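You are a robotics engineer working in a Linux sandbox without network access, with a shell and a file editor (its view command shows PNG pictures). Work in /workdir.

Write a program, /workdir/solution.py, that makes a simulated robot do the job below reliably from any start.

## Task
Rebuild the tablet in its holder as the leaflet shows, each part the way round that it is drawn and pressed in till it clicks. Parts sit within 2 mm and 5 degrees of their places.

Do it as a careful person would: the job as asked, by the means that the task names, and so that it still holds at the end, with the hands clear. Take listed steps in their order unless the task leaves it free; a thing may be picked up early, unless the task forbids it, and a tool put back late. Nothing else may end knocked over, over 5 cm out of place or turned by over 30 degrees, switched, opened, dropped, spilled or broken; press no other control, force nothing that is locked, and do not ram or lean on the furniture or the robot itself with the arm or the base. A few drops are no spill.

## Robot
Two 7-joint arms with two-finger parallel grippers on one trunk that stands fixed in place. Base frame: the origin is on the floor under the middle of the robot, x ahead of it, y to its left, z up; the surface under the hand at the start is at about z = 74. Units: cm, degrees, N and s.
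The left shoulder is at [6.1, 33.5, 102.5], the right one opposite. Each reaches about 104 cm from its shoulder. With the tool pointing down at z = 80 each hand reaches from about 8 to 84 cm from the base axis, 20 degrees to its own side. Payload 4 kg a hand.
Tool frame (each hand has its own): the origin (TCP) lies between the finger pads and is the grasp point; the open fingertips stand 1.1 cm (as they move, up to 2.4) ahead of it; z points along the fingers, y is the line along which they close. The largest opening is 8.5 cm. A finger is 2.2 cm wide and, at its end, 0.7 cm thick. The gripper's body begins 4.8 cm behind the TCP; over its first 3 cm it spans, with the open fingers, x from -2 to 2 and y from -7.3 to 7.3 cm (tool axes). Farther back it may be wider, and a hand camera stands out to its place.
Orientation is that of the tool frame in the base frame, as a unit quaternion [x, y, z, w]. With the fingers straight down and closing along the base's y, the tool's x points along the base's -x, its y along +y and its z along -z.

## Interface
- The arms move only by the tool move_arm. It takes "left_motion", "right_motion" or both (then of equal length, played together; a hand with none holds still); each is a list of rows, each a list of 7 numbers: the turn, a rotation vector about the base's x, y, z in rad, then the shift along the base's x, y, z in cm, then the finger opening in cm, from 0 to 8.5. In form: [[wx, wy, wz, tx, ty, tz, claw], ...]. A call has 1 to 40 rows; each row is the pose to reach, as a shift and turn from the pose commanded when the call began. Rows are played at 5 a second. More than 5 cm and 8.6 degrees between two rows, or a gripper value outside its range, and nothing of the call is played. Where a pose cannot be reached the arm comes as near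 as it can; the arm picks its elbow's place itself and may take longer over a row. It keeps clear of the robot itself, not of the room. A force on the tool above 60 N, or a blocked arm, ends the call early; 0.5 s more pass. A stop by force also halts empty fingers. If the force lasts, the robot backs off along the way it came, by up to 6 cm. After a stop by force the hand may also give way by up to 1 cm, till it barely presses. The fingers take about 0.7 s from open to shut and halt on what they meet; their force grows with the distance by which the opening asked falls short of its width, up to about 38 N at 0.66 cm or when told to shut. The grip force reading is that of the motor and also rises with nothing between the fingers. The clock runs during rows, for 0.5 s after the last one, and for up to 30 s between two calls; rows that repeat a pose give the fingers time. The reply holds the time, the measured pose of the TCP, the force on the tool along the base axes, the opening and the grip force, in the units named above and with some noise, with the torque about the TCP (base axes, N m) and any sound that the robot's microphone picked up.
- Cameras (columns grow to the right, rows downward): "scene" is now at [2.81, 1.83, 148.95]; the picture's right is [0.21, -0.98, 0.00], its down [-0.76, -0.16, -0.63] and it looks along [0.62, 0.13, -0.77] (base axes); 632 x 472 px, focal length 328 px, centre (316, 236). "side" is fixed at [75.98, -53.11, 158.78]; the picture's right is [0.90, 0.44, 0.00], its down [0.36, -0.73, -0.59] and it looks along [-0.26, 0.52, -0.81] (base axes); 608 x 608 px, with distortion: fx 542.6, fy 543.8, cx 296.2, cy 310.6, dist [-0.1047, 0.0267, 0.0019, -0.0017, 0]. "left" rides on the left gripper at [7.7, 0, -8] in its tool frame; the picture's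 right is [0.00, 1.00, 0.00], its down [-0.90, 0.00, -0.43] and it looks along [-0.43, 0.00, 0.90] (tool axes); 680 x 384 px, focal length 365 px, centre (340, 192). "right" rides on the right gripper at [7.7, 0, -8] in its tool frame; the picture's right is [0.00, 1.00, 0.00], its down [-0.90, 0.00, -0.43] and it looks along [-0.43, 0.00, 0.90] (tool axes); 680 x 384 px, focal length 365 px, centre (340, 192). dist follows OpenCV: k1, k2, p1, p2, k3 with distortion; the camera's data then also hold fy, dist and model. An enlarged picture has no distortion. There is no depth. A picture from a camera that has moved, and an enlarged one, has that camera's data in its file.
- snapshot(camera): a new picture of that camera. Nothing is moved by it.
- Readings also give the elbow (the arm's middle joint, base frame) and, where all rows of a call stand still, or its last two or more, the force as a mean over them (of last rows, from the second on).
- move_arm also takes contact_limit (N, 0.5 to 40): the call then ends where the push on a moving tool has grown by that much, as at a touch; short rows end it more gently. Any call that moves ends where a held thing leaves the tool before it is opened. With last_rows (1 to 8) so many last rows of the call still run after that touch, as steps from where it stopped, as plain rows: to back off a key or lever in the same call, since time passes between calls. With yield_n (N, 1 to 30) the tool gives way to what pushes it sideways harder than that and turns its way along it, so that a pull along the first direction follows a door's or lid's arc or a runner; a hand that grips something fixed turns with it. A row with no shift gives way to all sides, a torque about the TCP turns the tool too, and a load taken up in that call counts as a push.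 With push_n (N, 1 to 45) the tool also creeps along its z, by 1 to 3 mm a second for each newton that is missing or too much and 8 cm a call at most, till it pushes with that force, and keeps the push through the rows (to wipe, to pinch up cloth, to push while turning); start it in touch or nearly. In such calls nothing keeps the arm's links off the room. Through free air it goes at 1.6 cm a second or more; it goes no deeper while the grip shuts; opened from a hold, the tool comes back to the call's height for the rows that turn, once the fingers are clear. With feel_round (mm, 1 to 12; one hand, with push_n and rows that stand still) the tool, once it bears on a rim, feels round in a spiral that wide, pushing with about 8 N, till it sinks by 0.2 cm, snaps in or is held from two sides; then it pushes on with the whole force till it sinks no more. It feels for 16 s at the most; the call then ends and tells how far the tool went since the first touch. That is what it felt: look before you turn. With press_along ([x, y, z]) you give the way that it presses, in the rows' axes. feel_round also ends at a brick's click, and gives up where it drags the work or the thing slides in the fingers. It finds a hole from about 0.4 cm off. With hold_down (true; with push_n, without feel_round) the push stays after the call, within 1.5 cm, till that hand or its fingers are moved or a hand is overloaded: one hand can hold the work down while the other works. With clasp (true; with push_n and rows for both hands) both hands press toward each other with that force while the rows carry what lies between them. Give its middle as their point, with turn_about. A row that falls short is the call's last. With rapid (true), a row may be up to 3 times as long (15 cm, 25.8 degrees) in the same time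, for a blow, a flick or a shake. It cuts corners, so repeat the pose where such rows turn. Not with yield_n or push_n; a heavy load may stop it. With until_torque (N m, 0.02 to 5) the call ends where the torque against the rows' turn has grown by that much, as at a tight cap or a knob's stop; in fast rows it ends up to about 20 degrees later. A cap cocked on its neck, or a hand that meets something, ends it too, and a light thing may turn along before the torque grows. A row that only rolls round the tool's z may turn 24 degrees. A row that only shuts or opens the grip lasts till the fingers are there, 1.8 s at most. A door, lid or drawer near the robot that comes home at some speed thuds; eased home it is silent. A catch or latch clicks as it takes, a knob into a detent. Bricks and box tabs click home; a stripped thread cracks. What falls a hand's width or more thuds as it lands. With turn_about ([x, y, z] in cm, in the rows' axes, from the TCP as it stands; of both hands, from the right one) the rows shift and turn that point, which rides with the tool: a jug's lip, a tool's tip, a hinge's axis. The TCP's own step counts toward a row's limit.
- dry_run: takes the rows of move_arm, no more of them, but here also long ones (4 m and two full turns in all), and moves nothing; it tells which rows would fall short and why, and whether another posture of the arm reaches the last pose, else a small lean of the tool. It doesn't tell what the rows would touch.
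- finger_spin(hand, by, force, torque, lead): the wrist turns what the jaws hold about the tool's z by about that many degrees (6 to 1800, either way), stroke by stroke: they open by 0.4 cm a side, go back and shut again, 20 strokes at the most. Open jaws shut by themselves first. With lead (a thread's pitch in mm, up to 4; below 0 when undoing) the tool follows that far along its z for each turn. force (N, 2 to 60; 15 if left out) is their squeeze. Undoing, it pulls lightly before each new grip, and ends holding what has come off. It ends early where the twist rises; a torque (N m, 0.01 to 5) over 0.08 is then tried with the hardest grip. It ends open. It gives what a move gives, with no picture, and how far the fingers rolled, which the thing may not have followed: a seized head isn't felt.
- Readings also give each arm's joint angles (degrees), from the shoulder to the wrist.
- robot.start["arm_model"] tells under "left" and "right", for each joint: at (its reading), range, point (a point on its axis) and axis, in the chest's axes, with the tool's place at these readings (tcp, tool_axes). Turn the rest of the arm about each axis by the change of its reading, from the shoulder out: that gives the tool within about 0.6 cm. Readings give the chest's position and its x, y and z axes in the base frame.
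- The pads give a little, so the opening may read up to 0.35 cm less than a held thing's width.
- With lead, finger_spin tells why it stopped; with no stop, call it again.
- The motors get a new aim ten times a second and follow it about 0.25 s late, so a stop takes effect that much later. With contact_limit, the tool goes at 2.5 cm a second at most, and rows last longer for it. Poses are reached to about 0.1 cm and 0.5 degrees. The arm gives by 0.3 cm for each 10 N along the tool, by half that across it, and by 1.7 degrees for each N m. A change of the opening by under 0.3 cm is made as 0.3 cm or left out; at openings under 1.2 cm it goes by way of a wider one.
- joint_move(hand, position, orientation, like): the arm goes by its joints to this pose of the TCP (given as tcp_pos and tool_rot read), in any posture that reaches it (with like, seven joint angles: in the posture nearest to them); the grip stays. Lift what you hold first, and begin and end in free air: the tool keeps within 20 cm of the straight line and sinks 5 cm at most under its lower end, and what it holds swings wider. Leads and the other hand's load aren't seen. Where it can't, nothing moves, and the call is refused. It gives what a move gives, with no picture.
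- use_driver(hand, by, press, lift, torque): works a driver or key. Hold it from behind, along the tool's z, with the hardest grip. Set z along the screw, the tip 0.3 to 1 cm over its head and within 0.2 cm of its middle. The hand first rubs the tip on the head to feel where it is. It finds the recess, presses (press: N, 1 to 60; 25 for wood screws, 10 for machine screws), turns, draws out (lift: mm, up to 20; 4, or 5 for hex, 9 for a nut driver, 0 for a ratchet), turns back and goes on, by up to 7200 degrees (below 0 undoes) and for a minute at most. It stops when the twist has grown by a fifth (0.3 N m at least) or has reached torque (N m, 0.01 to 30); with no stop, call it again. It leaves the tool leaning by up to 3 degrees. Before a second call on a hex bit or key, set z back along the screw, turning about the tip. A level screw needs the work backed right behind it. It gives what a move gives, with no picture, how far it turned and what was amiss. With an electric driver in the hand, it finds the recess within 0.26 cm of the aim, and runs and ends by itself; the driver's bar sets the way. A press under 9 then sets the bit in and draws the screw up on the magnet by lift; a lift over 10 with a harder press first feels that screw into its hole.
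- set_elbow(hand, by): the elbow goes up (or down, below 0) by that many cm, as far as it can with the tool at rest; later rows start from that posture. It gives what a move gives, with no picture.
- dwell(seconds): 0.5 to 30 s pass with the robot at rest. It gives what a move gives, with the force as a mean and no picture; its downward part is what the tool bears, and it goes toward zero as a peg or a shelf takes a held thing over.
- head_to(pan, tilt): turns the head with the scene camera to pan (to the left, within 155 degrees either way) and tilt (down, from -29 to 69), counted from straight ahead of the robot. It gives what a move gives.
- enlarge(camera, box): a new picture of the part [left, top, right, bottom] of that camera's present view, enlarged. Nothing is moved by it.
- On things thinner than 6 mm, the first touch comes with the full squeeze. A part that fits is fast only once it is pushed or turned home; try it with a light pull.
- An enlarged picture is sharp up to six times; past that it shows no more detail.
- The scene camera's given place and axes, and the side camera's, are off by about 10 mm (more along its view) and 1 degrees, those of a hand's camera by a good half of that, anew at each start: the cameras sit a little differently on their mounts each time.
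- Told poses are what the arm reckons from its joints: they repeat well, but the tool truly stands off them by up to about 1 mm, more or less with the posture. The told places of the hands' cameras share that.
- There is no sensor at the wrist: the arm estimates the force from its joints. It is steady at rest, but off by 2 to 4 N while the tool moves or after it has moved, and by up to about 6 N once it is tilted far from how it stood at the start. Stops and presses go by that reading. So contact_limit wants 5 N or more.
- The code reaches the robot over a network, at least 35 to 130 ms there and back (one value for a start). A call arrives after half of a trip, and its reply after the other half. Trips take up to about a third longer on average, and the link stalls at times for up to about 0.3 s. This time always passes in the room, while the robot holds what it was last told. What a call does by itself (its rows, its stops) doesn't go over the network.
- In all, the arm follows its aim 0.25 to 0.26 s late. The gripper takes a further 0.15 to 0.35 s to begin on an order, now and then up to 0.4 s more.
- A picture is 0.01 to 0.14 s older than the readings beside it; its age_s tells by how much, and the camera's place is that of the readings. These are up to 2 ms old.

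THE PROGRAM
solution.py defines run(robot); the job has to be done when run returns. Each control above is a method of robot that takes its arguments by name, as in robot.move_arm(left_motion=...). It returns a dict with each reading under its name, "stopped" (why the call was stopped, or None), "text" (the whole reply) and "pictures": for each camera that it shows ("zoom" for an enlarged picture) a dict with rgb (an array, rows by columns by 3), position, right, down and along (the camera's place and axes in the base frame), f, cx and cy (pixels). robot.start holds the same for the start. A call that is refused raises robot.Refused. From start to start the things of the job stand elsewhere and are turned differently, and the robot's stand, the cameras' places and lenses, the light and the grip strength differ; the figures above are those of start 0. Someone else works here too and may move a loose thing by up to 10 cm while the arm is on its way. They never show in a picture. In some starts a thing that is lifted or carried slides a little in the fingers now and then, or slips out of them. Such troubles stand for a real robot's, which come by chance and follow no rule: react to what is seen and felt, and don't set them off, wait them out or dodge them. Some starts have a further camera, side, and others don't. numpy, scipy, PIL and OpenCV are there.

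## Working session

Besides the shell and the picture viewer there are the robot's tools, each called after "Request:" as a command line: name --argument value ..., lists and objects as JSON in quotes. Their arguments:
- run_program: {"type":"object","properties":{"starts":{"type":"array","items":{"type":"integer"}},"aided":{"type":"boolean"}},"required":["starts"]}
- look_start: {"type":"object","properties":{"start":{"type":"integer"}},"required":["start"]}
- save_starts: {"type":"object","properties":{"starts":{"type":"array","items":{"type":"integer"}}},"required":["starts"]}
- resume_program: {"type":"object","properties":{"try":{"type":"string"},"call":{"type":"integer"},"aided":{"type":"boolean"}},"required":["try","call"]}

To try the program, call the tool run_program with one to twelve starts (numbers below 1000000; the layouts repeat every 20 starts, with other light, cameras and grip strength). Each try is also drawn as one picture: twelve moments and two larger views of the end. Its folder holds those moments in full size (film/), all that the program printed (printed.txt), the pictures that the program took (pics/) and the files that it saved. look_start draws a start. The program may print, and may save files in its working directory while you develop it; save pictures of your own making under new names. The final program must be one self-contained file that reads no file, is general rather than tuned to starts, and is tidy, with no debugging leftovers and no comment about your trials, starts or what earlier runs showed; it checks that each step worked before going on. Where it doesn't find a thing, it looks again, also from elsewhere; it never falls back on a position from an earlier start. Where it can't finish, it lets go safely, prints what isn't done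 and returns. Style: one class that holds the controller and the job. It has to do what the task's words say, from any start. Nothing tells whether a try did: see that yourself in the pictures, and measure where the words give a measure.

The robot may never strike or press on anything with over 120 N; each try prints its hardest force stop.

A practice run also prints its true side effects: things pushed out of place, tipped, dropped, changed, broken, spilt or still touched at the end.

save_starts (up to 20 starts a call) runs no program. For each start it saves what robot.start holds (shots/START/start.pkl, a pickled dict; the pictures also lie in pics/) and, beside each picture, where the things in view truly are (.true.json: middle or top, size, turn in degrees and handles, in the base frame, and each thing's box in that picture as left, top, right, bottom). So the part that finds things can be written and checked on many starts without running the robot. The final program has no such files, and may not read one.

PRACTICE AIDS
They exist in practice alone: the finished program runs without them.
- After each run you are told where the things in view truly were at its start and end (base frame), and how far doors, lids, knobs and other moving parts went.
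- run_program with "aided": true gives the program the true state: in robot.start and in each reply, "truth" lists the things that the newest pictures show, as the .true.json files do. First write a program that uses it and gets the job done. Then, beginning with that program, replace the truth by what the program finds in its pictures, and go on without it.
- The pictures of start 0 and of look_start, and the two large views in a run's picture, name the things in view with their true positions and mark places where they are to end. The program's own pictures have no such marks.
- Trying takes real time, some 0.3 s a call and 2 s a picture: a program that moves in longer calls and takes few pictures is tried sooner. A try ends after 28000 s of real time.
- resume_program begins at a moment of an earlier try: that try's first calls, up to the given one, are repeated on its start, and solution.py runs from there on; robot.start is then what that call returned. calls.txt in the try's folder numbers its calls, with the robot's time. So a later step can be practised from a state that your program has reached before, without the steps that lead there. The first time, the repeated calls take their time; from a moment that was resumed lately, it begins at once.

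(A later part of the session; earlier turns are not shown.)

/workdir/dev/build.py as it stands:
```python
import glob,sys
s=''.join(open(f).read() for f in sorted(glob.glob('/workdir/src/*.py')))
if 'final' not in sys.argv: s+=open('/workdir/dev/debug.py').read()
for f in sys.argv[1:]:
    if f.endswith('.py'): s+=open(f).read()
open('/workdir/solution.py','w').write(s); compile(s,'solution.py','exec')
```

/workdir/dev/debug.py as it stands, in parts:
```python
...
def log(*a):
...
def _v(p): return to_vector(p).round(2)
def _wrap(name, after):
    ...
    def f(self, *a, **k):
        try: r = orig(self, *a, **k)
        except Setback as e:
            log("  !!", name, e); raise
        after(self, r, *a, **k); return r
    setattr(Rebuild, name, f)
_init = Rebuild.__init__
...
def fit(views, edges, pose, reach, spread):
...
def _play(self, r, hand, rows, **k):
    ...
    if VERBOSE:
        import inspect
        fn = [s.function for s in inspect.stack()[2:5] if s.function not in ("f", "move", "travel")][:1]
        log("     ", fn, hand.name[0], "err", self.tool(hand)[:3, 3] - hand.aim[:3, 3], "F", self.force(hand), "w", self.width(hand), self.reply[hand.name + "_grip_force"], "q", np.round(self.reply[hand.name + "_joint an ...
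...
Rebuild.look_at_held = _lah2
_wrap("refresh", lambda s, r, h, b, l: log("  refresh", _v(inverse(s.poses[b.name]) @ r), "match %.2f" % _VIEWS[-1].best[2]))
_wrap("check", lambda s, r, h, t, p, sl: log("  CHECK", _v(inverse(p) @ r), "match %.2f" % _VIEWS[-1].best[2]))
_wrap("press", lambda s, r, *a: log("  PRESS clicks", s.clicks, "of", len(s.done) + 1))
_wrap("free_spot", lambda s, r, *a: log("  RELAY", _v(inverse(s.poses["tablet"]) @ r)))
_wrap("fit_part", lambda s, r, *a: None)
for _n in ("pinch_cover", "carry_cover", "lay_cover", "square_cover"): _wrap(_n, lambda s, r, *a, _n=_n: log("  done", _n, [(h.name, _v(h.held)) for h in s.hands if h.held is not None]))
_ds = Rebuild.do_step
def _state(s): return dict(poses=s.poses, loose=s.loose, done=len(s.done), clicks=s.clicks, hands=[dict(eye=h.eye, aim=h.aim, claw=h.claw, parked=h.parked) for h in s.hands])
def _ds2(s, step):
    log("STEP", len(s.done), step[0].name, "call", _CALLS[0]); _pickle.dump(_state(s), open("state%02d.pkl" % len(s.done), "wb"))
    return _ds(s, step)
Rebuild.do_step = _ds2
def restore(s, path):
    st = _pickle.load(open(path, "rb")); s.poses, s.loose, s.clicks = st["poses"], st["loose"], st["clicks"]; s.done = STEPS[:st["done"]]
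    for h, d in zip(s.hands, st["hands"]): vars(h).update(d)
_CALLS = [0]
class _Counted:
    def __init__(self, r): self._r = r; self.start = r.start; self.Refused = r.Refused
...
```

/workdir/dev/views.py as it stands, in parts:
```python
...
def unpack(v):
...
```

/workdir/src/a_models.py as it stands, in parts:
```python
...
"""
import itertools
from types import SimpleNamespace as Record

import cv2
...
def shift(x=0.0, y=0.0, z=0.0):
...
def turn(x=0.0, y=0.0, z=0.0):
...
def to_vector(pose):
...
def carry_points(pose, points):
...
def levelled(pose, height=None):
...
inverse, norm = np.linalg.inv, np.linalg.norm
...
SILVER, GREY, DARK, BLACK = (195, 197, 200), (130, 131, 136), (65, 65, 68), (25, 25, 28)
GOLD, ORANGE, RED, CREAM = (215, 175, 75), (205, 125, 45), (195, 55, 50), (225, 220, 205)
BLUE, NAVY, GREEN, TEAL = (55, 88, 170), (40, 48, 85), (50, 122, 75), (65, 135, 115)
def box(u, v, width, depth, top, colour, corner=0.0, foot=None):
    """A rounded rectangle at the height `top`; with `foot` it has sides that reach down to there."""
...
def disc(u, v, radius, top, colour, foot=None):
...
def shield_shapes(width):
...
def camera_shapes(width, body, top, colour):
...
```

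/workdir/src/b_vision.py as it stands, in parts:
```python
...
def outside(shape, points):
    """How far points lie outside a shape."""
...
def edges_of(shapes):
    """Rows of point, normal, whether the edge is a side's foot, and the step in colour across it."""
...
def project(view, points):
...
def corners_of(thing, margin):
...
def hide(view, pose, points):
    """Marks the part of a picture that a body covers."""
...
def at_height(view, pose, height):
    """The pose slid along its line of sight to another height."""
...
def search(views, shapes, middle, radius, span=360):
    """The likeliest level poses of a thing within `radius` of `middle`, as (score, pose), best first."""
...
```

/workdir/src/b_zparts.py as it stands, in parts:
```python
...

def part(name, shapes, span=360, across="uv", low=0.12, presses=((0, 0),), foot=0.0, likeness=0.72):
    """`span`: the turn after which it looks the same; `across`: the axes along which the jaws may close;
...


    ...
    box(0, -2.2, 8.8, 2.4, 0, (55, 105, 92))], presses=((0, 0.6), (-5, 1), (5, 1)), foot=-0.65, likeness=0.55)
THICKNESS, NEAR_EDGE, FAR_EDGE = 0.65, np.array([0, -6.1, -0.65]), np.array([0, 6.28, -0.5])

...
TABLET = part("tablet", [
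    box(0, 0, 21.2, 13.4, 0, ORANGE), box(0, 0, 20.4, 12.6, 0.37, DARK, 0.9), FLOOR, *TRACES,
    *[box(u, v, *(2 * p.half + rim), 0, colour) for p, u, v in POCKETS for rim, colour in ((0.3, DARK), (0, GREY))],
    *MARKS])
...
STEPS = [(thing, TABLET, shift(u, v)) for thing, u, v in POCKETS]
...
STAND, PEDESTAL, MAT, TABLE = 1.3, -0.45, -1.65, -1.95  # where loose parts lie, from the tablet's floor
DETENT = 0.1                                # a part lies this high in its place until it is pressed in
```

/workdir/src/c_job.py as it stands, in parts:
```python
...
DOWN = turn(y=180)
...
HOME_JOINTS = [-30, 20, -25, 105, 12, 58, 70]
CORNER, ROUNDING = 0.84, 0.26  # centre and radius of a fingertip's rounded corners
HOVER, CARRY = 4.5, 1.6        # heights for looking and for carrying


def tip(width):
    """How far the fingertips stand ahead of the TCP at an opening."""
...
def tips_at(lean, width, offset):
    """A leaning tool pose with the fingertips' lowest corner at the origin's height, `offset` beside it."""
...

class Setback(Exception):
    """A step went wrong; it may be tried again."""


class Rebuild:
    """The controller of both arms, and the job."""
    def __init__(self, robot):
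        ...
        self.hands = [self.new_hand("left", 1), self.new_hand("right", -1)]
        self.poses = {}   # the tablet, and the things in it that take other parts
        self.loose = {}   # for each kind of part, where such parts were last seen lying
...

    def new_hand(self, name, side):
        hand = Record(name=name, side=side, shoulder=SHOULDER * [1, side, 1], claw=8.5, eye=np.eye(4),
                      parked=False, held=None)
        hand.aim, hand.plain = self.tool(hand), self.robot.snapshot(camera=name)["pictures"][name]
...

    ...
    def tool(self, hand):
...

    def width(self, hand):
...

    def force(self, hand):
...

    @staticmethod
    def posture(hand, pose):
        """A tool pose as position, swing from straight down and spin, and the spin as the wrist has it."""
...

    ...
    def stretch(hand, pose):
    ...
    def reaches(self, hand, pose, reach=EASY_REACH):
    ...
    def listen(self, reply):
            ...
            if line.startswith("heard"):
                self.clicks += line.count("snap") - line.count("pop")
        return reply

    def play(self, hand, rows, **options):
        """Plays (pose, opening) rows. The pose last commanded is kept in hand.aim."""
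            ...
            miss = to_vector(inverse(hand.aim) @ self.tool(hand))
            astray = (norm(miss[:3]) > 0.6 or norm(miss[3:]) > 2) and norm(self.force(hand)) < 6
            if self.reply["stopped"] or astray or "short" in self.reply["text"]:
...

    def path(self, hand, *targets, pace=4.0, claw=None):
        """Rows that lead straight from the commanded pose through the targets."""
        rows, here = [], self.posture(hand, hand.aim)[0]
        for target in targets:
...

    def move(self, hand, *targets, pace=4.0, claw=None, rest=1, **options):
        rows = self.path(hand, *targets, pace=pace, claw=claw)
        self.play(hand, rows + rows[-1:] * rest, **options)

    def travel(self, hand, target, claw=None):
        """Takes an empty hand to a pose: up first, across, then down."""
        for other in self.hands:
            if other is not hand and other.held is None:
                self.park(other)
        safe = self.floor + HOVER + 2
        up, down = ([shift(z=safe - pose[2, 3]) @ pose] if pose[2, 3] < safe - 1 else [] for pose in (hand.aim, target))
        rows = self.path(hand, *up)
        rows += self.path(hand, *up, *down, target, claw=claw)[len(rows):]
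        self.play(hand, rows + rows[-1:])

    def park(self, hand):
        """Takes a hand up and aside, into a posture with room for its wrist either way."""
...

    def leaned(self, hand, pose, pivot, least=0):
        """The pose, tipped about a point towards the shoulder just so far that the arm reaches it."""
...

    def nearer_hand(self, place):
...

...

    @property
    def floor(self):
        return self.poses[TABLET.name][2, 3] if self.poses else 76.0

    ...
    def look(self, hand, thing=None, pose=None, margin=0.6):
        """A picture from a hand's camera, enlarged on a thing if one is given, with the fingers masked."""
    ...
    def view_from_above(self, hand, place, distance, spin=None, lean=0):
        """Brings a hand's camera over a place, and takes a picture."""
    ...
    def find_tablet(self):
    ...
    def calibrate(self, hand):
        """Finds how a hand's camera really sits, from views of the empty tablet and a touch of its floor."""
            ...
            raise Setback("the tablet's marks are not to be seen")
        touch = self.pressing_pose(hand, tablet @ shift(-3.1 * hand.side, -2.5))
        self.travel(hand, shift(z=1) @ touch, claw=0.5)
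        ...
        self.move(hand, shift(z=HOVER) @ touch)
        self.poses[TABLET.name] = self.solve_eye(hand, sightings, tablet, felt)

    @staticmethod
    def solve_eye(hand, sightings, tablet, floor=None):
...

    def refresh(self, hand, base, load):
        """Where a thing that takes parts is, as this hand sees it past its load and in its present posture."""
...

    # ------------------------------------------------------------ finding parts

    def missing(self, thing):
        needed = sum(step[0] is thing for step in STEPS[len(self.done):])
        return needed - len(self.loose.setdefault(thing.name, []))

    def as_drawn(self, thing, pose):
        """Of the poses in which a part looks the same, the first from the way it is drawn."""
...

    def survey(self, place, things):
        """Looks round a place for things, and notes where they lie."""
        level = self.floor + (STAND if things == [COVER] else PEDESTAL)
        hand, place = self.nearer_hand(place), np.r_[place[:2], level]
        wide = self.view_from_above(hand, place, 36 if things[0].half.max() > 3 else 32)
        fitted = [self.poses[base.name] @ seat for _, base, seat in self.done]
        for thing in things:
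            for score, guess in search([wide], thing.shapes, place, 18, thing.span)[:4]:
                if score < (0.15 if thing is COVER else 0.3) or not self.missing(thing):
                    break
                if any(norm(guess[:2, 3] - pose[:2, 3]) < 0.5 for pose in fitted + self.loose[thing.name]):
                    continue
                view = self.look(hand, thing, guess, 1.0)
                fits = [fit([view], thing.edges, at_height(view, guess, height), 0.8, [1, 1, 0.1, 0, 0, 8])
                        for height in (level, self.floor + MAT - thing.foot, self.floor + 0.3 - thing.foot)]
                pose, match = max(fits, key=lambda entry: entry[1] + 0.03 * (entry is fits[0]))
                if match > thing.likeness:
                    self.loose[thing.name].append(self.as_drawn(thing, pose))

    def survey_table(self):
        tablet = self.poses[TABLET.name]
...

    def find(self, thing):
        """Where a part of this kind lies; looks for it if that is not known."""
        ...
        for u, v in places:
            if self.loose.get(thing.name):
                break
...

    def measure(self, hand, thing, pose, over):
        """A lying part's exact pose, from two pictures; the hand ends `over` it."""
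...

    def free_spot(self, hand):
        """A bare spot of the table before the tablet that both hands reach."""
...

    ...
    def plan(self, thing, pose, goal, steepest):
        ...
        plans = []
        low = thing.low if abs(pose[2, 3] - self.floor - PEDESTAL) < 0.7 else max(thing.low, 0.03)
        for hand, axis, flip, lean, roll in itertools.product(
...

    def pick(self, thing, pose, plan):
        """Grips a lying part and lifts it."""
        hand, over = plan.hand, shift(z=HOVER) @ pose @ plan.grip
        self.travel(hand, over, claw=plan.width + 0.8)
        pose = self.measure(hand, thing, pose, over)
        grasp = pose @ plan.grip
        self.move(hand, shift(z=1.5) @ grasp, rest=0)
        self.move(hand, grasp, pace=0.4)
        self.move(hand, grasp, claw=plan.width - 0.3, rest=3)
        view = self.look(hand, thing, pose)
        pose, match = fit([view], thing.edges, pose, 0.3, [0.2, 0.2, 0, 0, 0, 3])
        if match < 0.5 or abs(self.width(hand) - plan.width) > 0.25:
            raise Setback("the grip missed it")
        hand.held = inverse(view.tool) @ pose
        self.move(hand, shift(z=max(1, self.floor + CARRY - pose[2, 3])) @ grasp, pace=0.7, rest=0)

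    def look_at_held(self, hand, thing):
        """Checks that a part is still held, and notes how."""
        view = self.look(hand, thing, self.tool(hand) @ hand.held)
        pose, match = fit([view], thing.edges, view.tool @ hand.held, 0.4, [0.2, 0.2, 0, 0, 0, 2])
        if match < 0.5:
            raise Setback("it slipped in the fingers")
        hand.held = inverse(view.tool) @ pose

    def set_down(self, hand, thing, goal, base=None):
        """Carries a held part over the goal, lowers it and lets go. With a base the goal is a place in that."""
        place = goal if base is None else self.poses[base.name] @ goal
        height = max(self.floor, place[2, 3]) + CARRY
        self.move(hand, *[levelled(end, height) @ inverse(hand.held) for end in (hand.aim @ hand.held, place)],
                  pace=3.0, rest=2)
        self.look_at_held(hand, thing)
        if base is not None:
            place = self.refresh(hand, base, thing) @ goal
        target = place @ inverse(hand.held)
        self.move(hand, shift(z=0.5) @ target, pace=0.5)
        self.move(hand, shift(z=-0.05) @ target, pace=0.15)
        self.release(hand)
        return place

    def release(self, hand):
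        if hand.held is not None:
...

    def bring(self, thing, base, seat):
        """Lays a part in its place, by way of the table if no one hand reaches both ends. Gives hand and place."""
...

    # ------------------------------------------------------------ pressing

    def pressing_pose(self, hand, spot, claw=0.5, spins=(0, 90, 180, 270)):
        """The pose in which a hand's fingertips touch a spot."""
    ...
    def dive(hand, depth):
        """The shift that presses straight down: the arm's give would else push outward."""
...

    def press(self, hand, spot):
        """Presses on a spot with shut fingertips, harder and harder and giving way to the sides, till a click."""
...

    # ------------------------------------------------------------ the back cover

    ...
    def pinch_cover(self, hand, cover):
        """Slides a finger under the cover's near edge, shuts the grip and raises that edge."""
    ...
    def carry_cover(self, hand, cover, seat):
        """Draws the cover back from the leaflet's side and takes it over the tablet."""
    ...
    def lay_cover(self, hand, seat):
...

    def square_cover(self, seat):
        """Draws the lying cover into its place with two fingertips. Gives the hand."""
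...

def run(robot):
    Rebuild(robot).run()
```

View /workdir/dev/a.png

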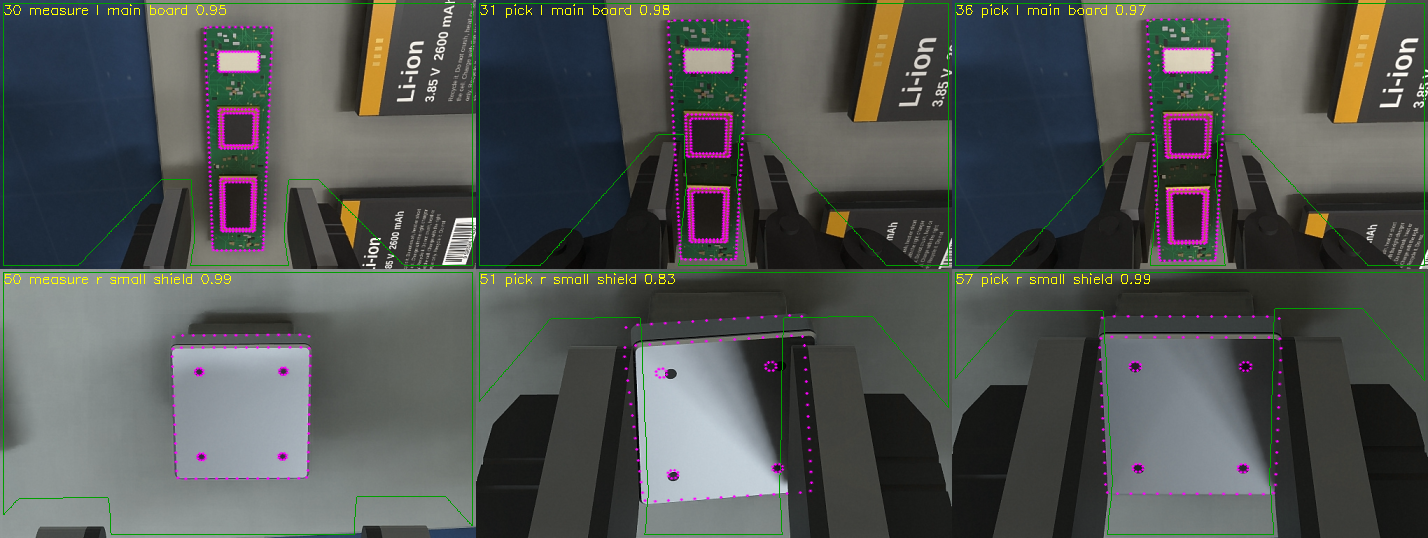

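```bash
cd /workdir && cp -r src /tmp/src_v1 && python3 - <<'EOF'
import re
p='src/b_zparts.py'; s=open(p).read()
a=s.index('def part('); b=s.index('THICKNESS, NEAR_EDGE')
s=s[:a]+'''def part(name, shapes, span=360, across="uv", low=-0.05, clear=0.3, presses=((0, 0),), spread=0.0,
         foot=0.0, likeness=0.72):
    """A kind of part, and how it is handled.

    span: the turn after which it looks the same; across: the axes along which the jaws may close;
    low: the fingertips' height over its foot when they hold it; clear: their height over its base when
    they let go; presses: where to press it in; spread: the opening for drawing it along by its top;
    likeness: the least match of its edges that counts as finding it.
    """
    return Record(name=name, shapes=shapes, edges=edges_of(shapes), span=span, across=across, low=low,
                  clear=clear, presses=presses, spread=spread, foot=foot, likeness=likeness,
                  half=shapes[0].half, height=max(shape.top for shape in shapes))


BOARD = part("main board", [
    box(0, 0, 11.2, 2.6, 0.12, GREEN, 0.1), box(4.3, 0, 0.8, 1.6, 0.35, CREAM),
    box(-2.6, 0, 3.03, 1.63, 0.4, GOLD), box(-2.6, 0, 2.7, 1.3, 0.41, DARK),
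    box(1.4, 0, 1.83, 1.63, 0.4, GOLD), box(1.4, 0, 1.5, 1.3, 0.41, DARK)],
    across="v", low=-0.3, clear=0.42, presses=((-0.4, 0), (-2.6, 0), (1.4, 0)), spread=3.3)
WIDE_SHIELD = part("wide shield", shield_shapes(3.4), 180, clear=0.36)
SMALL_SHIELD = part("small shield", shield_shapes(2.2), 180, "v", clear=0.36)
LARGE_CAMERA = part("large camera", camera_shapes(1.4, 0.48, 0.6, SILVER), 90, "u", 0.02)
SMALL_CAMERA = part("small camera", camera_shapes(1.0, 0.4, 0.5, GOLD), 90, "u")
MOTOR = part("vibration motor", [disc(0, 0, 0.6, 0.4, SILVER, 0), disc(0, 0, 0.42, 0.4, RED)], 1)
READER = part("card reader", [
    box(0, 0, 2.23, 1.43, 0.28, CREAM, 0.1, 0), box(0, 0, 2.02, 1.22, 0.38, SILVER),
    *[box(u, v, 0.5, 0.14, 0.4, DARK) for u in (-0.5, 0.5) for v in (-0.26, 0.26)]], 180, "v", -0.17)
ANTENNA = part("antenna", [
    box(0, 0, 2.4, 0.9, 0.4, ORANGE, 0.1, 0), *[box(0.3 * k, 0, 0.13, 0.66, 0.4, GOLD) for k in range(-3, 4)]],
    180, "v")
CHARGER = part("charging board", [
    box(0, 0, 2.4, 2.0, 0.12, BLUE, 0.1), box(-0.6, 0, 0.7, 1.9, 0.46, DARK),
    box(0.73, 0, 0.84, 0.84, 0.42, SILVER, 0.1)], across="v", low=-0.25)
SOCKET = part("headphone socket", [
    box(0, 0, 1.6, 1.2, 0.55, BLUE, 0.1, 0), box(0.52, 0, 0.48, 1.08, 0.55, SILVER),
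    *[box(u, 0, 0.16, 0.28, 0.55, GOLD) for u in (-0.6, -0.3, 0)]], low=0.08, clear=0.44)
SPEAKER = part("loudspeaker", [
    box(0, 0, 2.2, 3.0, 0.6, DARK, 0.25, 0), box(0, 0, 1.8, 2.6, 0.6, GREY, 0.25)], 180, "u", 0.12, 0.44)
BATTERY = part("battery", [
    box(0, 0, 5.42, 7.42, 0.46, DARK, 0.1, 0.04), box(0, 3.22, 5.26, 0.82, 0.5, GOLD),
    box(0, -2.52, 3.0, 1.22, 0.5, SILVER)],
    across="u", low=0.0, clear=0.54, presses=((0, 0), (0, 2), (0, -2)), spread=3.3)
PLATE = part("white plate", [
    box(0, 0, 9.0, 2.6, 0.4, CREAM, 0.3, 0), *[box(0.4 * k, 0, 0.12, 1.8, 0.4, GREY) for k in range(-3, 4)]],
    180, "v", clear=0.25, presses=((0, 0), (-3, 0), (3, 0)), spread=6.0)
WINDOW = part("camera window", [
    box(0, 0, 2.0, 2.0, 0.4, SILVER, 0.4, 0), disc(0, 0, 0.7, 0.4, BLACK)], 90, clear=0.25)
COVER = part("back cover", [  # its origin lies on its upper face
    box(0, 0, 20.36, 12.56, -0.05, TEAL, 0.9), disc(-8, 4.4, 0.6, 0, DARK), box(0, -2.2, 8.8, 2.4, 0, (55, 105, 92))],
    presses=((0, 0.6), (-5, 1), (5, 1)), spread=8.5, foot=-0.65, likeness=0.55)
'''+s[b:]
open(p,'w').write(s)

p='src/a_models.py'; s=open(p).read()
s=s.replace("import itertools\n","import itertools\nfrom contextlib import suppress\n")
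open(p,'w').write(s)

p='src/c_job.py'; s=open(p).read()
def rep(old,new,count=1):
    global s
    assert s.count(old)>=1, old
    s=s.replace(old,new,count)
def between(a,b,new):
    global s
    i=s.index(a); j=s.index(b,i); s=s[:i]+new+s[j:]

rep('''class Setback(''','''def lowest(tool, width):
    """The height of the fingertips' lowest point."""
    corners = [(x * CORNER, y * (width / 2 + 0.3), tip(width) - ROUNDING) for x in (-1, 1) for y in (-1, 1)]
    return carry_points(tool, corners)[:, 2].min() - ROUNDING


class Setback(''')
between("        self.poses = {}","    def new_hand",'''        self.poses = {}        # the tablet, and the parts that are in it
        self.loose = {step[0].name: [] for step in STEPS}  # where the other parts were seen lying
        self.holder = None     # the tablet's pose at the start
        self.done = []         # the steps that are finished
        self.clicks = 0        # parts heard to click in, less those heard to pop out
        self.popped = False    # whether one has popped out during this step
        self.last_seen = None  # where this step's part was lost sight of

''')
rep("parked=False, held=None)","floor=76.0, parked=False, held=None)")
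rep('''    @staticmethod
    def posture(''','''    def holds(self, hand):
        return self.reply[hand.name + "_grip_force"] > 4 and self.width(hand) > hand.claw + 0.1

    @staticmethod
    def posture(''')
rep('''line.count("pop")
''','''line.count("pop")
                self.popped |= "pop" in line
''')
rep("astray = (norm(miss[:3]) > 0.6 or norm(miss[3:]) > 2) and norm(self.force(hand)) < 6","astray = (norm(miss[:3]) > 1 or norm(miss[3:]) > 3) and norm(self.force(hand)) < 4")
between("    def park(","    def leaned(",'''    def lift(self, hand, height=HOVER):
        """Raises an empty hand from what it touches, gently at first; a stop on the way does not end that."""
        start = shift(z=max(0, self.tool(hand)[2, 3] - hand.aim[2, 3])) @ hand.aim
        for _ in range(3):
            with suppress(Setback):
                rows = self.path(hand, start, shift(z=0.8) @ start, pace=0.4)
                rows += self.path(hand, shift(z=0.8) @ start, shift(z=height) @ start)[-2:]
                return self.play(hand, rows + rows[-1:])

    def park(self, hand):
        """Takes a hand up and aside, into a posture with room for its wrist either way."""
        if hand.parked:
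            return
        home = shift(40, 44 * hand.side, 102) @ turn(z=90 * hand.side) @ DOWN
        if hand.aim[2, 3] < 96:
            aside = shift(48, 28 * hand.side, 100) @ shift(*-hand.aim[:3, 3]) @ hand.aim
            with suppress(Setback):
                self.move(hand, shift(z=3) @ hand.aim, home if hand.aim[2, 2] < -0.8 else aside)
        self.reply = self.robot.joint_move(hand=hand.name, position=home[:3, 3].tolist(), like=HOME_JOINTS,
                                           orientation=Rotation.from_matrix(home[:3, :3]).as_quat().tolist())
        hand.aim, hand.parked = home, True

''')
between("    @property\n    def floor","    @staticmethod\n    def told_camera","")
rep("safe = self.floor + HOVER + 2","safe = hand.floor + HOVER + 2")
rep('''        touch = self.pressing_pose(hand, tablet @ shift(-3.1 * hand.side, -2.5))''','''        touch = self.pressing_pose(hand, tablet @ shift(-3.1 * hand.side, -2.5), 0.5)''')
rep('''        self.poses[TABLET.name] = self.solve_eye(hand, sightings, tablet, felt)
''','''        self.poses[TABLET.name] = self.holder = self.solve_eye(hand, sightings, tablet, felt)
        hand.floor = self.holder[2, 3]
''')
between("    def refresh(","    # ------------------------------------------------------------ finding parts",'''    def refresh(self, hand, base, thing=None, pose=None):
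        """Notes where a base is, as this hand sees it in its present posture, past a part at a pose."""
        edges, known = base.edges, self.poses[base.name]
        for other, into, seat in self.done:
            if into is base:
                edges = edges[outside(other.shapes[0], edges[:, :2] - seat[:2, 3]) > 0.1]
        view = self.look(hand, base, known)
        if thing is not None:
            hide(view, pose, corners_of(thing, 0.15))
        known = levelled(known, hand.floor + (STEPS[-3][2][2, 3] if base is COVER else 0))
        seen, match = max((fit([view], edges, known, reach, [0.3, 0.3, 0.04, 0, 0, 0.3]) for reach in (0.25, 0.8)),
                          key=lambda entry: entry[1])
        if match > 0.5:
            self.poses[base.name] = seen
        return self.poses[base.name]

''')
rep("len(self.loose.setdefault(thing.name, []))","len(self.loose[thing.name])")
between("    def survey(self","    def survey_table",'''    def survey(self, place, things):
        """Looks round a place for things, and notes where they lie."""
        hand = self.nearer_hand(np.r_[place[:2], 76])
        place = np.r_[place[:2], hand.floor + (STAND if things == [COVER] else PEDESTAL)]
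        wide = self.view_from_above(hand, place, 36 if things[0].half.max() > 3 else 32)
        for thing in things:
            fitted = [self.poses[base.name] @ seat for other, base, seat in self.done if other is thing]
            for score, guess in search([wide], thing.shapes, place, 18, thing.span)[:4]:
                if score < 0.15 or not self.missing(thing):
                    break
                if any(norm(guess[:2, 3] - pose[:2, 3]) < 1 for pose in fitted + self.loose[thing.name]):
                    continue
                view = self.look(hand, thing, guess, 1.0)
                fits = [fit([view], thing.edges, at_height(view, guess, height), 0.8, [1, 1, 0.1, 0, 0, 8])
                        for height in (place[2], hand.floor + MAT - thing.foot, hand.floor + 0.3 - thing.foot)]
                pose, match = max(fits, key=lambda entry: entry[1] + 0.08 * (entry is fits[0]))
                if match > thing.likeness:
                    self.loose[thing.name].append(self.as_drawn(thing, pose))

''')
s=s.replace("self.loose.get(thing.name)","self.loose[thing.name]")
between("    def measure(","    def free_spot",'''    def sight(self, hand, thing, pose, margin=1.0):
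        """Looks at a part that should lie near a pose. Gives the picture, the part's pose and the match."""
        view = self.look(hand, thing, pose, margin)
        spread = [1, 1, 0.15, 0.7, 0.4, 3] if thing is COVER else [1, 1, 0, 0, 0, 5]
        fits = [fit([view], thing.edges, pose, 0.8 * margin, spread)]
        if fits[0][1] < thing.likeness:
            view = self.look(hand, thing, pose, margin + 1.5)
            guess = self.as_drawn(thing, search([view], thing.shapes, pose[:3, 3], margin + 1, thing.span)[0][1])
            fits.append(fit([view], thing.edges, guess, 0.4, spread))
        pose, match = max(fits, key=lambda entry: entry[1])
        if match < 0.75 * thing.likeness:
            raise Setback("it does not lie where it should")
        return view, pose

    def measure(self, hand, thing, pose, over):
        """A lying part's exact pose, from two pictures; the hand ends `over` it."""
        stands = [shift(*np.r_[(over[:3, :3] @ way)[:2], 0]) @ over for way in ((-6, 0, 0), (1, -6, 0), (1, 6, 0))]
        views, rays = [], []
        for stand in (min(stands, key=lambda stand: self.stretch(hand, stand)), over):
            self.travel(hand, stand)
            view, pose = self.sight(hand, thing, pose)
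            views.append(view)
            rays.append((pose[:3, 3] - view.pose[:3, 3], view.pose[:3, 3]))
        (first, start), (second, end) = rays
        far = np.linalg.lstsq(np.c_[second, -first], start - end, rcond=None)[0][0]
        pose[:3, 3] = end + far * second
        pose, match = fit(views, thing.edges, pose, 0.15, [0.3, 0.3, 0.3, 0, 0, 2])
        if match < 0.6:
            raise Setback("it does not lie flat where it was seen")
        for level in hand.floor + np.array([PEDESTAL, MAT, TABLE]):
            if abs(pose[2, 3] - level) < 0.15:
                pose = at_height(views[-1], pose, (pose[2, 3] + level) / 2)
        return pose

''')
rep("low = thing.low if abs(pose[2, 3] - self.floor - PEDESTAL) < 0.7 else max(thing.low, 0.03)",
    "low = thing.low if abs(pose[2, 3] - self.holder[2, 3] - PEDESTAL) < 0.4 else min(-0.06, thing.low + 0.2)")
between("    def pick(","    def bring(self",'''    def pick(self, thing, pose, plan):
        """Grips a lying part and lifts it."""
        hand, over = plan.hand, shift(z=HOVER) @ pose @ plan.grip
        self.travel(hand, over, claw=plan.width + 0.8)
        pose = self.measure(hand, thing, pose, over)
        grasp = pose @ plan.grip
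        self.move(hand, shift(z=1.5) @ grasp, rest=0)
        self.move(hand, grasp, pace=0.4)
        self.move(hand, grasp, claw=plan.width - 0.3, rest=3)
        view = self.look(hand, thing, pose)
        pose, match = fit([view], thing.edges, pose, 0.3, [0.2, 0.2, 0, 0, 0, 3])
        if match < 0.5 or not self.holds(hand) or abs(self.width(hand) - plan.width) > 0.25:
            raise Setback("the grip missed it")
        hand.held = inverse(view.tool) @ pose
        self.move(hand, shift(z=max(1, hand.floor + CARRY - pose[2, 3])) @ grasp, pace=0.7, rest=0)

    def look_at_held(self, hand, thing):
        """Checks that a part is still held, and notes how."""
        if not self.holds(hand):
            raise Setback("it slipped out of the fingers")
        view = self.look(hand, thing, self.tool(hand) @ hand.held)
        pose, match = max((fit([view], thing.edges, view.tool @ hand.held, reach, [0.2, 0.2, 0, 0, 0, 2])
                           for reach in (0.4, 1.0)), key=lambda entry: entry[1])
        if match > 0.5:
            hand.held = inverse(view.tool) @ pose

    def set_down(self, hand, thing, goal, base=None):
        """Carries a held part over the goal, lowers it and lets go. With a base the goal is a place in that."""
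        place = goal if base is None else self.poses[base.name] @ goal
        height = max(hand.floor, place[2, 3]) + CARRY
        self.move(hand, *[levelled(end, height) @ inverse(hand.held) for end in (hand.aim @ hand.held, place)],
                  pace=3.0, rest=2)
        self.look_at_held(hand, thing)
        ground = place[2, 3] + 0.03
        if base is not None:
            place = self.refresh(hand, base, thing, self.tool(hand) @ hand.held) @ goal
            ground = self.poses[base.name][2, 3] + thing.clear
        target = place @ inverse(hand.held)
        target = shift(z=max(0, ground - lowest(target, self.width(hand)))) @ target
        self.move(hand, shift(z=0.5) @ target, pace=0.5)
        self.move(hand, target, pace=0.15)
        self.release(hand)
        return place

    def release(self, hand):
        """Opens the fingers a little and lifts them."""
        if hand.held is not None:
            self.last_seen, hand.held = (hand.aim @ hand.held)[:3, 3], None
        with suppress(Setback):
            self.move(hand, hand.aim, claw=min(8.5, self.width(hand) + 0.3), rest=3)
        self.lift(hand)

''')
between("    def bring(self","    # ------------------------------------------------------------ pressing",'''    def bring(self, thing, pose, base, seat):
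        """Lays a part in its place, by way of the table if no one hand reaches both ends. Gives the hand."""
        goal = shift(z=DETENT) @ seat
        plan = self.plan(thing, pose, self.poses[base.name] @ goal, 16)
        if plan is None or plan.cost > 20:
            spot = self.free_spot(self.nearer_hand(pose[:3, 3]))
            legs = [self.plan(thing, *ends, 30) for ends in ((pose, spot), (spot, self.poses[base.name] @ goal))]
            if None not in legs and (plan is None or legs[0].cost + legs[1].cost + 10 < plan.cost):
                self.pick(thing, pose, legs[0])
                pose, plan = self.set_down(legs[0].hand, thing, spot), legs[1]
        if plan is None:
            raise Setback("it is out of reach")
        self.pick(thing, pose, plan)
        self.set_down(plan.hand, thing, goal, base)
        return plan.hand

''')
between("    def pressing_pose(","    @staticmethod\n    def dive",'''    def pressing_pose(self, hand, spot, claw=0.0):
        """The pose in which a hand's fingertips touch a spot; spread ones stand side by side along u."""
        wrist = self.posture(hand, hand.aim)[1]
        poses = [(max(lean, -2 * lean) + 0.02 * abs(self.posture(hand, pose)[1] - wrist), pose)
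                 for lean in range(-12, 41, 2) for spin in ((90, 270) if claw > 1 else (0, 90, 180, 270))
                 for pose in [spot @ turn(z=spin) @ tips_at(lean, claw, CORNER if lean == 0 else 0)]
                 if self.reaches(hand, shift(z=HOVER) @ pose)]
        if not poses:
            raise Setback("a place is out of reach")
        return min(poses, key=lambda entry: entry[0])[1]

''')
between("    def press(self","    # ------------------------------------------------------------ the back cover",'''    def draw(self, hand, spot, way, claw):
        """Sets the fingertips on a spot and draws what lies there along."""
        touch = self.pressing_pose(hand, spot, claw)
        self.travel(hand, shift(z=HOVER) @ touch, claw=claw)
        self.move(hand, shift(z=0.6) @ touch, pace=2)
        self.move(hand, self.dive(hand, 0.35) @ touch, pace=0.2)
        self.move(hand, self.dive(hand, 0.35) @ way @ touch, pace=0.12, rest=2)
        self.move(hand, shift(z=0.3) @ way @ touch, pace=0.3, rest=0)
        self.lift(hand)

    def misfit(self, hand, thing, base, seat, pose):
        """Looks at a part near a pose. Gives its pose, its place, and how far it is off at its middle and in turn."""
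        place = (self.poses[base.name] if thing is COVER else self.refresh(hand, base, thing, pose)) @ seat
        pose = self.sight(hand, thing, pose, 2.0 if thing is COVER else 0.7)[1]
        error = to_vector(inverse(place) @ pose)
        return pose, place, norm(error[:2]), abs(error[5]) * (thing.span > 1)

    def square(self, hand, thing, base, seat, pose):
        """Draws a part that lies at or beside its place into that place. Gives the place."""
        top, claw = shift(*thing.presses[0], thing.height), thing.spread * (thing is COVER)
        for attempt in range(6):
            touch = self.pressing_pose(hand, levelled(pose) @ top, claw)
            self.travel(hand, shift(z=HOVER + 2 * (thing is COVER)) @ touch, claw=claw)
            pose, place, off, turned = self.misfit(hand, thing, base, seat, pose)
            slack = 0.12 + 0.03 * attempt
            if off < slack and turned < min(2.5 + 0.3 * attempt, np.degrees(slack / norm(thing.half))):
                return place
            goal = levelled(place, pose[2, 3]) if thing.span > 1 else shift(*(place - pose)[:2, 3]) @ pose
            self.draw(hand, levelled(pose) @ top, goal @ inverse(levelled(pose)), thing.spread)
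            pose = place
        raise Setback("it does not go into its place")

    def press(self, hand, spot):
        """Presses on a spot with shut fingertips, harder and harder and giving way to the sides, till a click."""
        touch = self.pressing_pose(hand, spot)
        self.travel(hand, shift(z=HOVER) @ touch, claw=0)
        self.move(hand, shift(z=0.4) @ touch, pace=2, rest=2)
        rest, clicks, aim, load = self.force(hand), self.clicks, touch, np.zeros(3)
        with suppress(Setback):
            while self.clicks == clicks and load[2] < 46 and aim[2, 3] > touch[2, 3] - 3.5:
                give = load[:2] - np.clip(load[:2], -2, 2)
                aim = shift(*give / 40) @ self.dive(hand, 0.4) @ aim
                stir = [shift(x, y) @ aim for x, y in 0.2 * np.array([(1, 0), (0, 1), (-1, 0), (0, -1)]) if load[2] > 24]
                self.move(hand, aim, *stir, aim, pace=0.3, rest=0)
                load = self.force(hand) - rest
            self.move(hand, touch, pace=0.5, rest=0)
        self.lift(hand)

    def press_home(self, hand, thing, base, place):
        """Presses a part in; if one has popped out meanwhile, also those near it."""
        spots = [place @ shift(*spot, thing.height) for spot in (thing.presses * 2)[:3]]
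        others = [self.poses[into.name] @ seat @ shift(*other.presses[0], other.height)
                  for other, into, seat in self.done if (base is COVER) == (COVER in (other, into))]
        others.sort(key=lambda spot: norm(spot[:3, 3] - place[:3, 3]))
        for spot in spots + others[:4] * (self.popped and thing is not COVER):
            if self.clicks <= len(self.done):
                self.press(hand, spot)
        if self.clicks <= len(self.done):
            raise Setback("it does not click in")

''')
between("    def square_cover(","def run(robot):",'''    def bring_cover(self, cover, seat):
        """Lays the cover on the tablet. Gives the hand that is nearer to it."""
        hand = self.hands[1]
        over = self.leaned(hand, cover @ shift(0, -3, 14) @ turn(z=270) @ DOWN, cover[:3, 3])
        cover = self.measure(hand, COVER, cover, over)
        self.pinch_cover(hand, cover)
        self.carry_cover(hand, cover, seat)
        self.lay_cover(hand, seat)
        return self.nearer_hand(seat[:3, 3])

    # ------------------------------------------------------------ the job

    def fit_part(self, thing, base, seat):
        """One attempt at a step, from whatever state the last one left."""
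        place, resting = self.poses[base.name] @ seat, shift(z=DETENT) @ seat
        hand = self.nearer_hand(place[:3, 3])
        if self.clicks <= len(self.done):
            pose = self.find(thing)
            error = to_vector(inverse(place) @ pose)
            if norm(error[:2]) > (4 if thing is COVER else 1.5) or abs(error[5]) > 30:
                hand = self.bring_cover(pose, place) if thing is COVER else self.bring(thing, pose, base, seat)
                pose = self.poses[base.name] @ resting
            place = self.square(hand, thing, base, resting, at_level(pose, place[2, 3] + DETENT))
            self.press_home(hand, thing, base, place)
        else:
            self.travel(hand, shift(z=HOVER) @ self.pressing_pose(hand, place @ shift(z=thing.height)), claw=0)
        pose, _, off, turned = self.misfit(hand, thing, base, seat, self.poses[base.name] @ seat)
        if off > 0.2 or turned > 5:
            raise Setback("it does not sit right in its place")
        self.poses[thing.name] = pose

    def recover(self):
        """Puts down what is held and lifts the hands."""
        for hand in self.hands:
            if hand.held is not None and self.holds(hand):
                with suppress(Setback):
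                    drop = hand.floor + TABLE - lowest(hand.aim, self.width(hand))
                    self.move(hand, shift(z=drop) @ hand.aim, pace=0.3, contact_limit=6)
            if not hand.parked:
                self.release(hand)

    def prepare(self):
        for hand in self.hands:
            self.park(hand)
        self.find_tablet()
        for hand in self.hands:
            self.calibrate(hand)
        self.survey_table()

    def persist(self, name, task, *arguments):
        """Tries a task a few times. Gives whether it worked."""
        self.last_seen, self.popped = None, False
        for _ in range(ATTEMPTS):
            try:
                task(*arguments)
                return True
            except (Setback, self.robot.Refused) as trouble:
                print(f"{name}: {trouble}")
                self.recover()
        return False

    def do_step(self, step):
        return self.persist(step[0].name, self.fit_part, *step)

    def run(self):
        if self.persist(TABLET.name, self.prepare):
            for step in STEPS:
                if not self.do_step(step):
                    break
                self.done.append(step)
        for hand in self.hands:
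            with suppress(self.robot.Refused):
                self.park(hand)
        left = [step[0].name for step in STEPS[len(self.done):]]
        print("Not fitted: " + ", ".join(left) if left else "The tablet is rebuilt.")


''')
s=s.replace("at_level(pose, place[2, 3] + DETENT)","levelled(pose, place[2, 3] + DETENT)")
rep("HOVER, CARRY = 4.5, 1.6        # heights for looking and for carrying\n","HOVER, CARRY = 4.5, 1.6        # heights for looking and for carrying\nATTEMPTS = 6\n")
open(p,'w').write(s)
print([l for l in s.split('\n') if 'self.floor' in l])

p='dev/debug.py'; s=open(p).read()
rep('''        except Setback as e:
            log("  !!", name, e); raise''','''        except Setback as e:
            if name in ("play", "fit_part", "prepare"): log("  !!", name, e)
            if name == "play": _play(self, None, *a, **k)
            raise''')
between('_wrap("refresh"','_wrap("press"','''_rf = Rebuild.refresh
def _rf2(s, h, b, *a):
    old = s.poses[b.name]; r = _rf(s, h, b, *a)
    log("  refresh", h.name[0], b.name, _v(inverse(old) @ r)[[0, 1, 2, 5]], "holder", _v(inverse(s.holder) @ r)[[0, 1, 5]] if b is TABLET else "", "match %.2f" % _VIEWS[-1].best[2]); return r
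Rebuild.refresh = _rf2
_wrap("misfit", lambda s, r, *a: log("  CHECK", _v(inverse(r[1]) @ r[0])[[0, 1, 2, 5]], "match %.2f" % _VIEWS[-1].best[2]))
_wrap("draw", lambda s, r, *a: log("  DRAW"))
_wrap("prepare", lambda s, r: None)
''')
rep('"lay_cover", "square_cover")','"lay_cover")')
rep("clicks=s.clicks, hands=[dict(eye=h.eye,","clicks=s.clicks, holder=s.holder, hands=[dict(floor=h.floor, eye=h.eye,")
rep('''    return _ds(s, step)
''','''    if not _ds(s, step): log("GAVE UP", step[0].name); print("GAVE UP", step[0].name); s.clicks = len(s.done) + 1; s.poses[step[0].name] = s.poses[step[1].name] @ step[2]
    return True
''')
rep('''s.done = STEPS[:st["done"]]
''','''s.done = STEPS[:st["done"]]
    s.holder = st.get("holder", s.poses["tablet"]); [s.loose.setdefault(t[0].name, []) for t in STEPS]
    for h in s.hands: h.floor = s.holder[2, 3]
''')
rep('''fn = [s.function for s in inspect.stack()[2:5] if s.function not in ("f", "move", "travel")][:1]''','''fn = [s.function for s in inspect.stack()[2:6] if s.function not in ("f", "move", "travel")][:1]''')
open(p,'w').write(s)
EOF
python3 dev/build.py; python3 - <<'EOF'
exec(open('/workdir/dev/views.py').read().split("if __name__")[0])
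V=load('22:15'); v=unpack([v for v in V if 'view_from' in v.tag][11]); print(v.tag)
t=[t for t in v.truth if 'anten' in t['name']][0]; print(t['centre'],t['yaw'])
st=open('/workdir/runs/022_start15/log.txt').read(); print(st[-600:])
mid=np.array([t['centre'][0],t['centre'][1],75.5])
print([(round(s,2),to_vector(p)[[0,1,5]].round(1)) for s,p in search([v],ANTENNA.shapes,mid,18,180)])
p=project(v,mid).astype(int); print(p); im=v.rgb.astype(np.uint8)
cv2.imwrite('/workdir/dev/a.png',cv2.resize(im,None,fx=1.5,fy=1.5)[...,::-1])
EOF
```

```text
[]
11 view_from_above r 
[59.6, -27.9, 75.7] 1.0
.95  75.95  -0.    -0.   -90.11] 75.94774408157753
  82.9       res [-0.01 -0.01 -0.03  0.1   0.09  0.03]
  82.9       res [ 0.    0.01 -0.01  0.23  0.09 -0.02]
  82.9       res [ 0.01 -0.01 -0.03  0.06  0.07 -0.03]
  82.9       res [-0.01  0.01  0.01  0.22 -0.04  0.  ]
  82.9       res [ 0.01 -0.01  0.06  0.25  0.02  0.01]
  82.9 eye right [ 0.3  -0.13 -0.79 -0.42 -0.13 -0.  ] tablet [ 64.97  -2.95  75.95  -0.    -0.   -90.11]
  88.5       ['view_from_above'] r err [0.05 0.   0.01] F [ 0.2 -0.1 -0.3] w 8.51 0.1 q [ 2 40 -3 61  2 79 -4]
  88.5 real 107.63618230819702 cpu 35.773141379 views 26

[(0.26, array([ 59.7, -27.8,   0. ])), (0.15, array([ 64.2, -10.9,  90. ])), (0.14, array([ 68.3, -11. ,  90. ])), (0.13, array([ 60.5, -27.9, 170. ])), (0.13, array([ 68.3, -11.5,  90. ])), (0.11, array([ 71.1, -15. ,   0. ]))]
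[318 166]
```

View /workdir/dev/a.png

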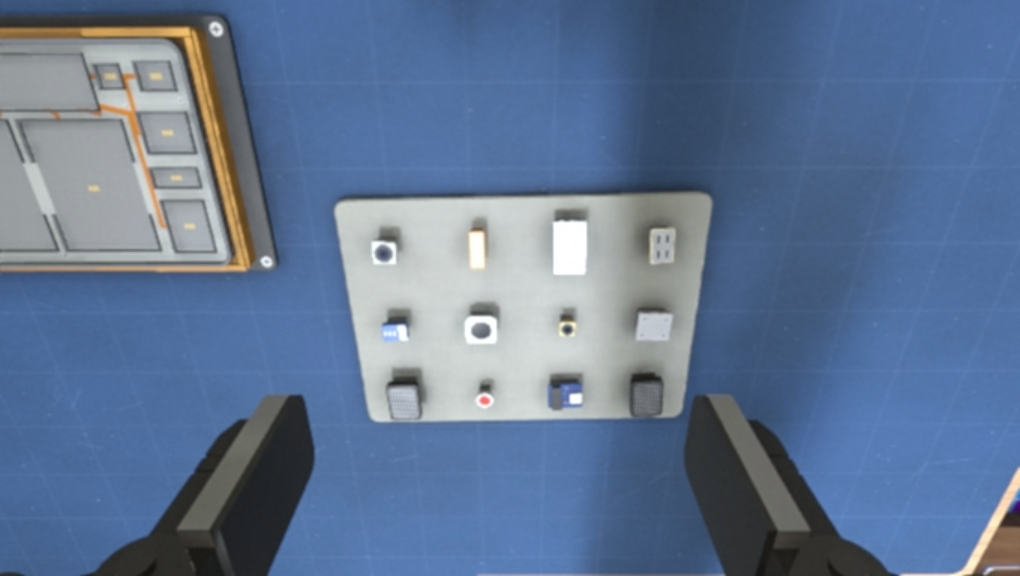

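```bash
cd /workdir && cat > dev/ed.py <<'EOF'
class Ed:
    def __init__(self,p): self.p=p; self.s=open(p).read()
    def rep(self,old,new):
        assert self.s.count(old)==1,(self.s.count(old),old); self.s=self.s.replace(old,new); return self
    def between(self,a,b,new):
        i=self.s.index(a); j=self.s.index(b,i); self.s=self.s[:i]+new+self.s[j:]; return self
    def save(self): open(self.p,'w').write(self.s)
EOF
cat > dev/sum.py <<'EOF'
# usage: sum.py RUN  -> short digest of each start of a run
import sys,glob,re
for d in sorted(glob.glob('/workdir/runs/%03d_*'%int(sys.argv[1]))):
    try: L=open(d+'/log.txt').read().split('\n')
    except OSError: print(d,'no log'); continue
    print('==',d.split('/')[-1], [l.strip() for l in L if ' real ' in l]); step=''; row=[]
    for l in L:
        if ' STEP ' in l: step=' '.join(l.split()[2:-2])
        if '!!' in l or 'DRAW' in l or 'GAVE' in l or ('text:' in l and 'snap' not in l and 'stops so far' not in l): print('  ',step,'|',' '.join(l.split())[:170])
        if ' slid ' in l:
            v=[float(x) for x in re.search(r'\[(.*?)\]',l)[1].split()]
            if max(map(abs,v[:3]))>0.05 or abs(v[5])>1.5: print('  ',step,'|',' '.join(l.split()))
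        if ' CHECK ' in l:
            v=[float(x) for x in re.search(r'\[(.*?)\]',l)[1].split()]; row.append('%d/%.1f'%(round(100*(v[0]**2+v[1]**2)**.5),abs(v[3])))
        if ' STEP ' in l: row.append('|')
    print('  ',' '.join(row))
EOF
python3 - <<'EOF'
exec(open('/workdir/dev/ed.py').read())
e=Ed('/workdir/src/c_job.py')
e.rep('''    def path(self, hand, *targets, pace=4.0, claw=None):
        """Rows that lead straight from the commanded pose through the targets."""
        rows, here = [], self.posture(hand, hand.aim)[0]''','''    def path(self, hand, start, *targets, pace=4.0, claw=None):
        """Rows that lead straight from a pose through the targets."""
        rows, here = [], self.posture(hand, start)[0]''')
e.rep("rows = self.path(hand, *targets, pace=pace, claw=claw)","rows = self.path(hand, hand.aim, *targets, pace=pace, claw=claw)")
e.rep('''        rows = self.path(hand, *up)
        rows += self.path(hand, *up, *down, target, claw=claw)[len(rows):]
''','''        rows = self.path(hand, hand.aim, *up) + self.path(hand, *(up or [hand.aim]), *down, target, claw=claw)
''')
e.rep('''                rows = self.path(hand, start, shift(z=0.8) @ start, pace=0.4)
                rows += self.path(hand, shift(z=0.8) @ start, shift(z=height) @ start)[-2:]
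''','''                rows = self.path(hand, hand.aim, shift(z=0.8) @ start, pace=0.4)
                rows += self.path(hand, shift(z=0.8) @ start, shift(z=HOVER) @ start)
''')
e.rep("def lift(self, hand, height=HOVER):","def lift(self, hand):")
e.rep('''        for other in self.hands:
            if other is not hand and other.held is None:
                self.park(other)
        safe = hand.floor + HOVER + 2
        up, down = ([shift(z=safe - pose[2, 3]) @ pose] if pose[2, 3] < safe - 1 else [] for pose in (hand.aim, target))
''','''        for other in self.hands:
            if other is not hand and other.held is None:
                self.park(other)
        if np.allclose(hand.aim, target, atol=0.003) and claw in (None, hand.claw):
            return
        safe = hand.floor + HOVER + 2
        up, down = ([shift(z=safe - pose[2, 3]) @ pose] if pose[2, 3] < safe - 1 else [] for pose in (hand.aim, target))
''')
e.save()
EOF
python3 dev/build.py
```

```text
(no output)
```

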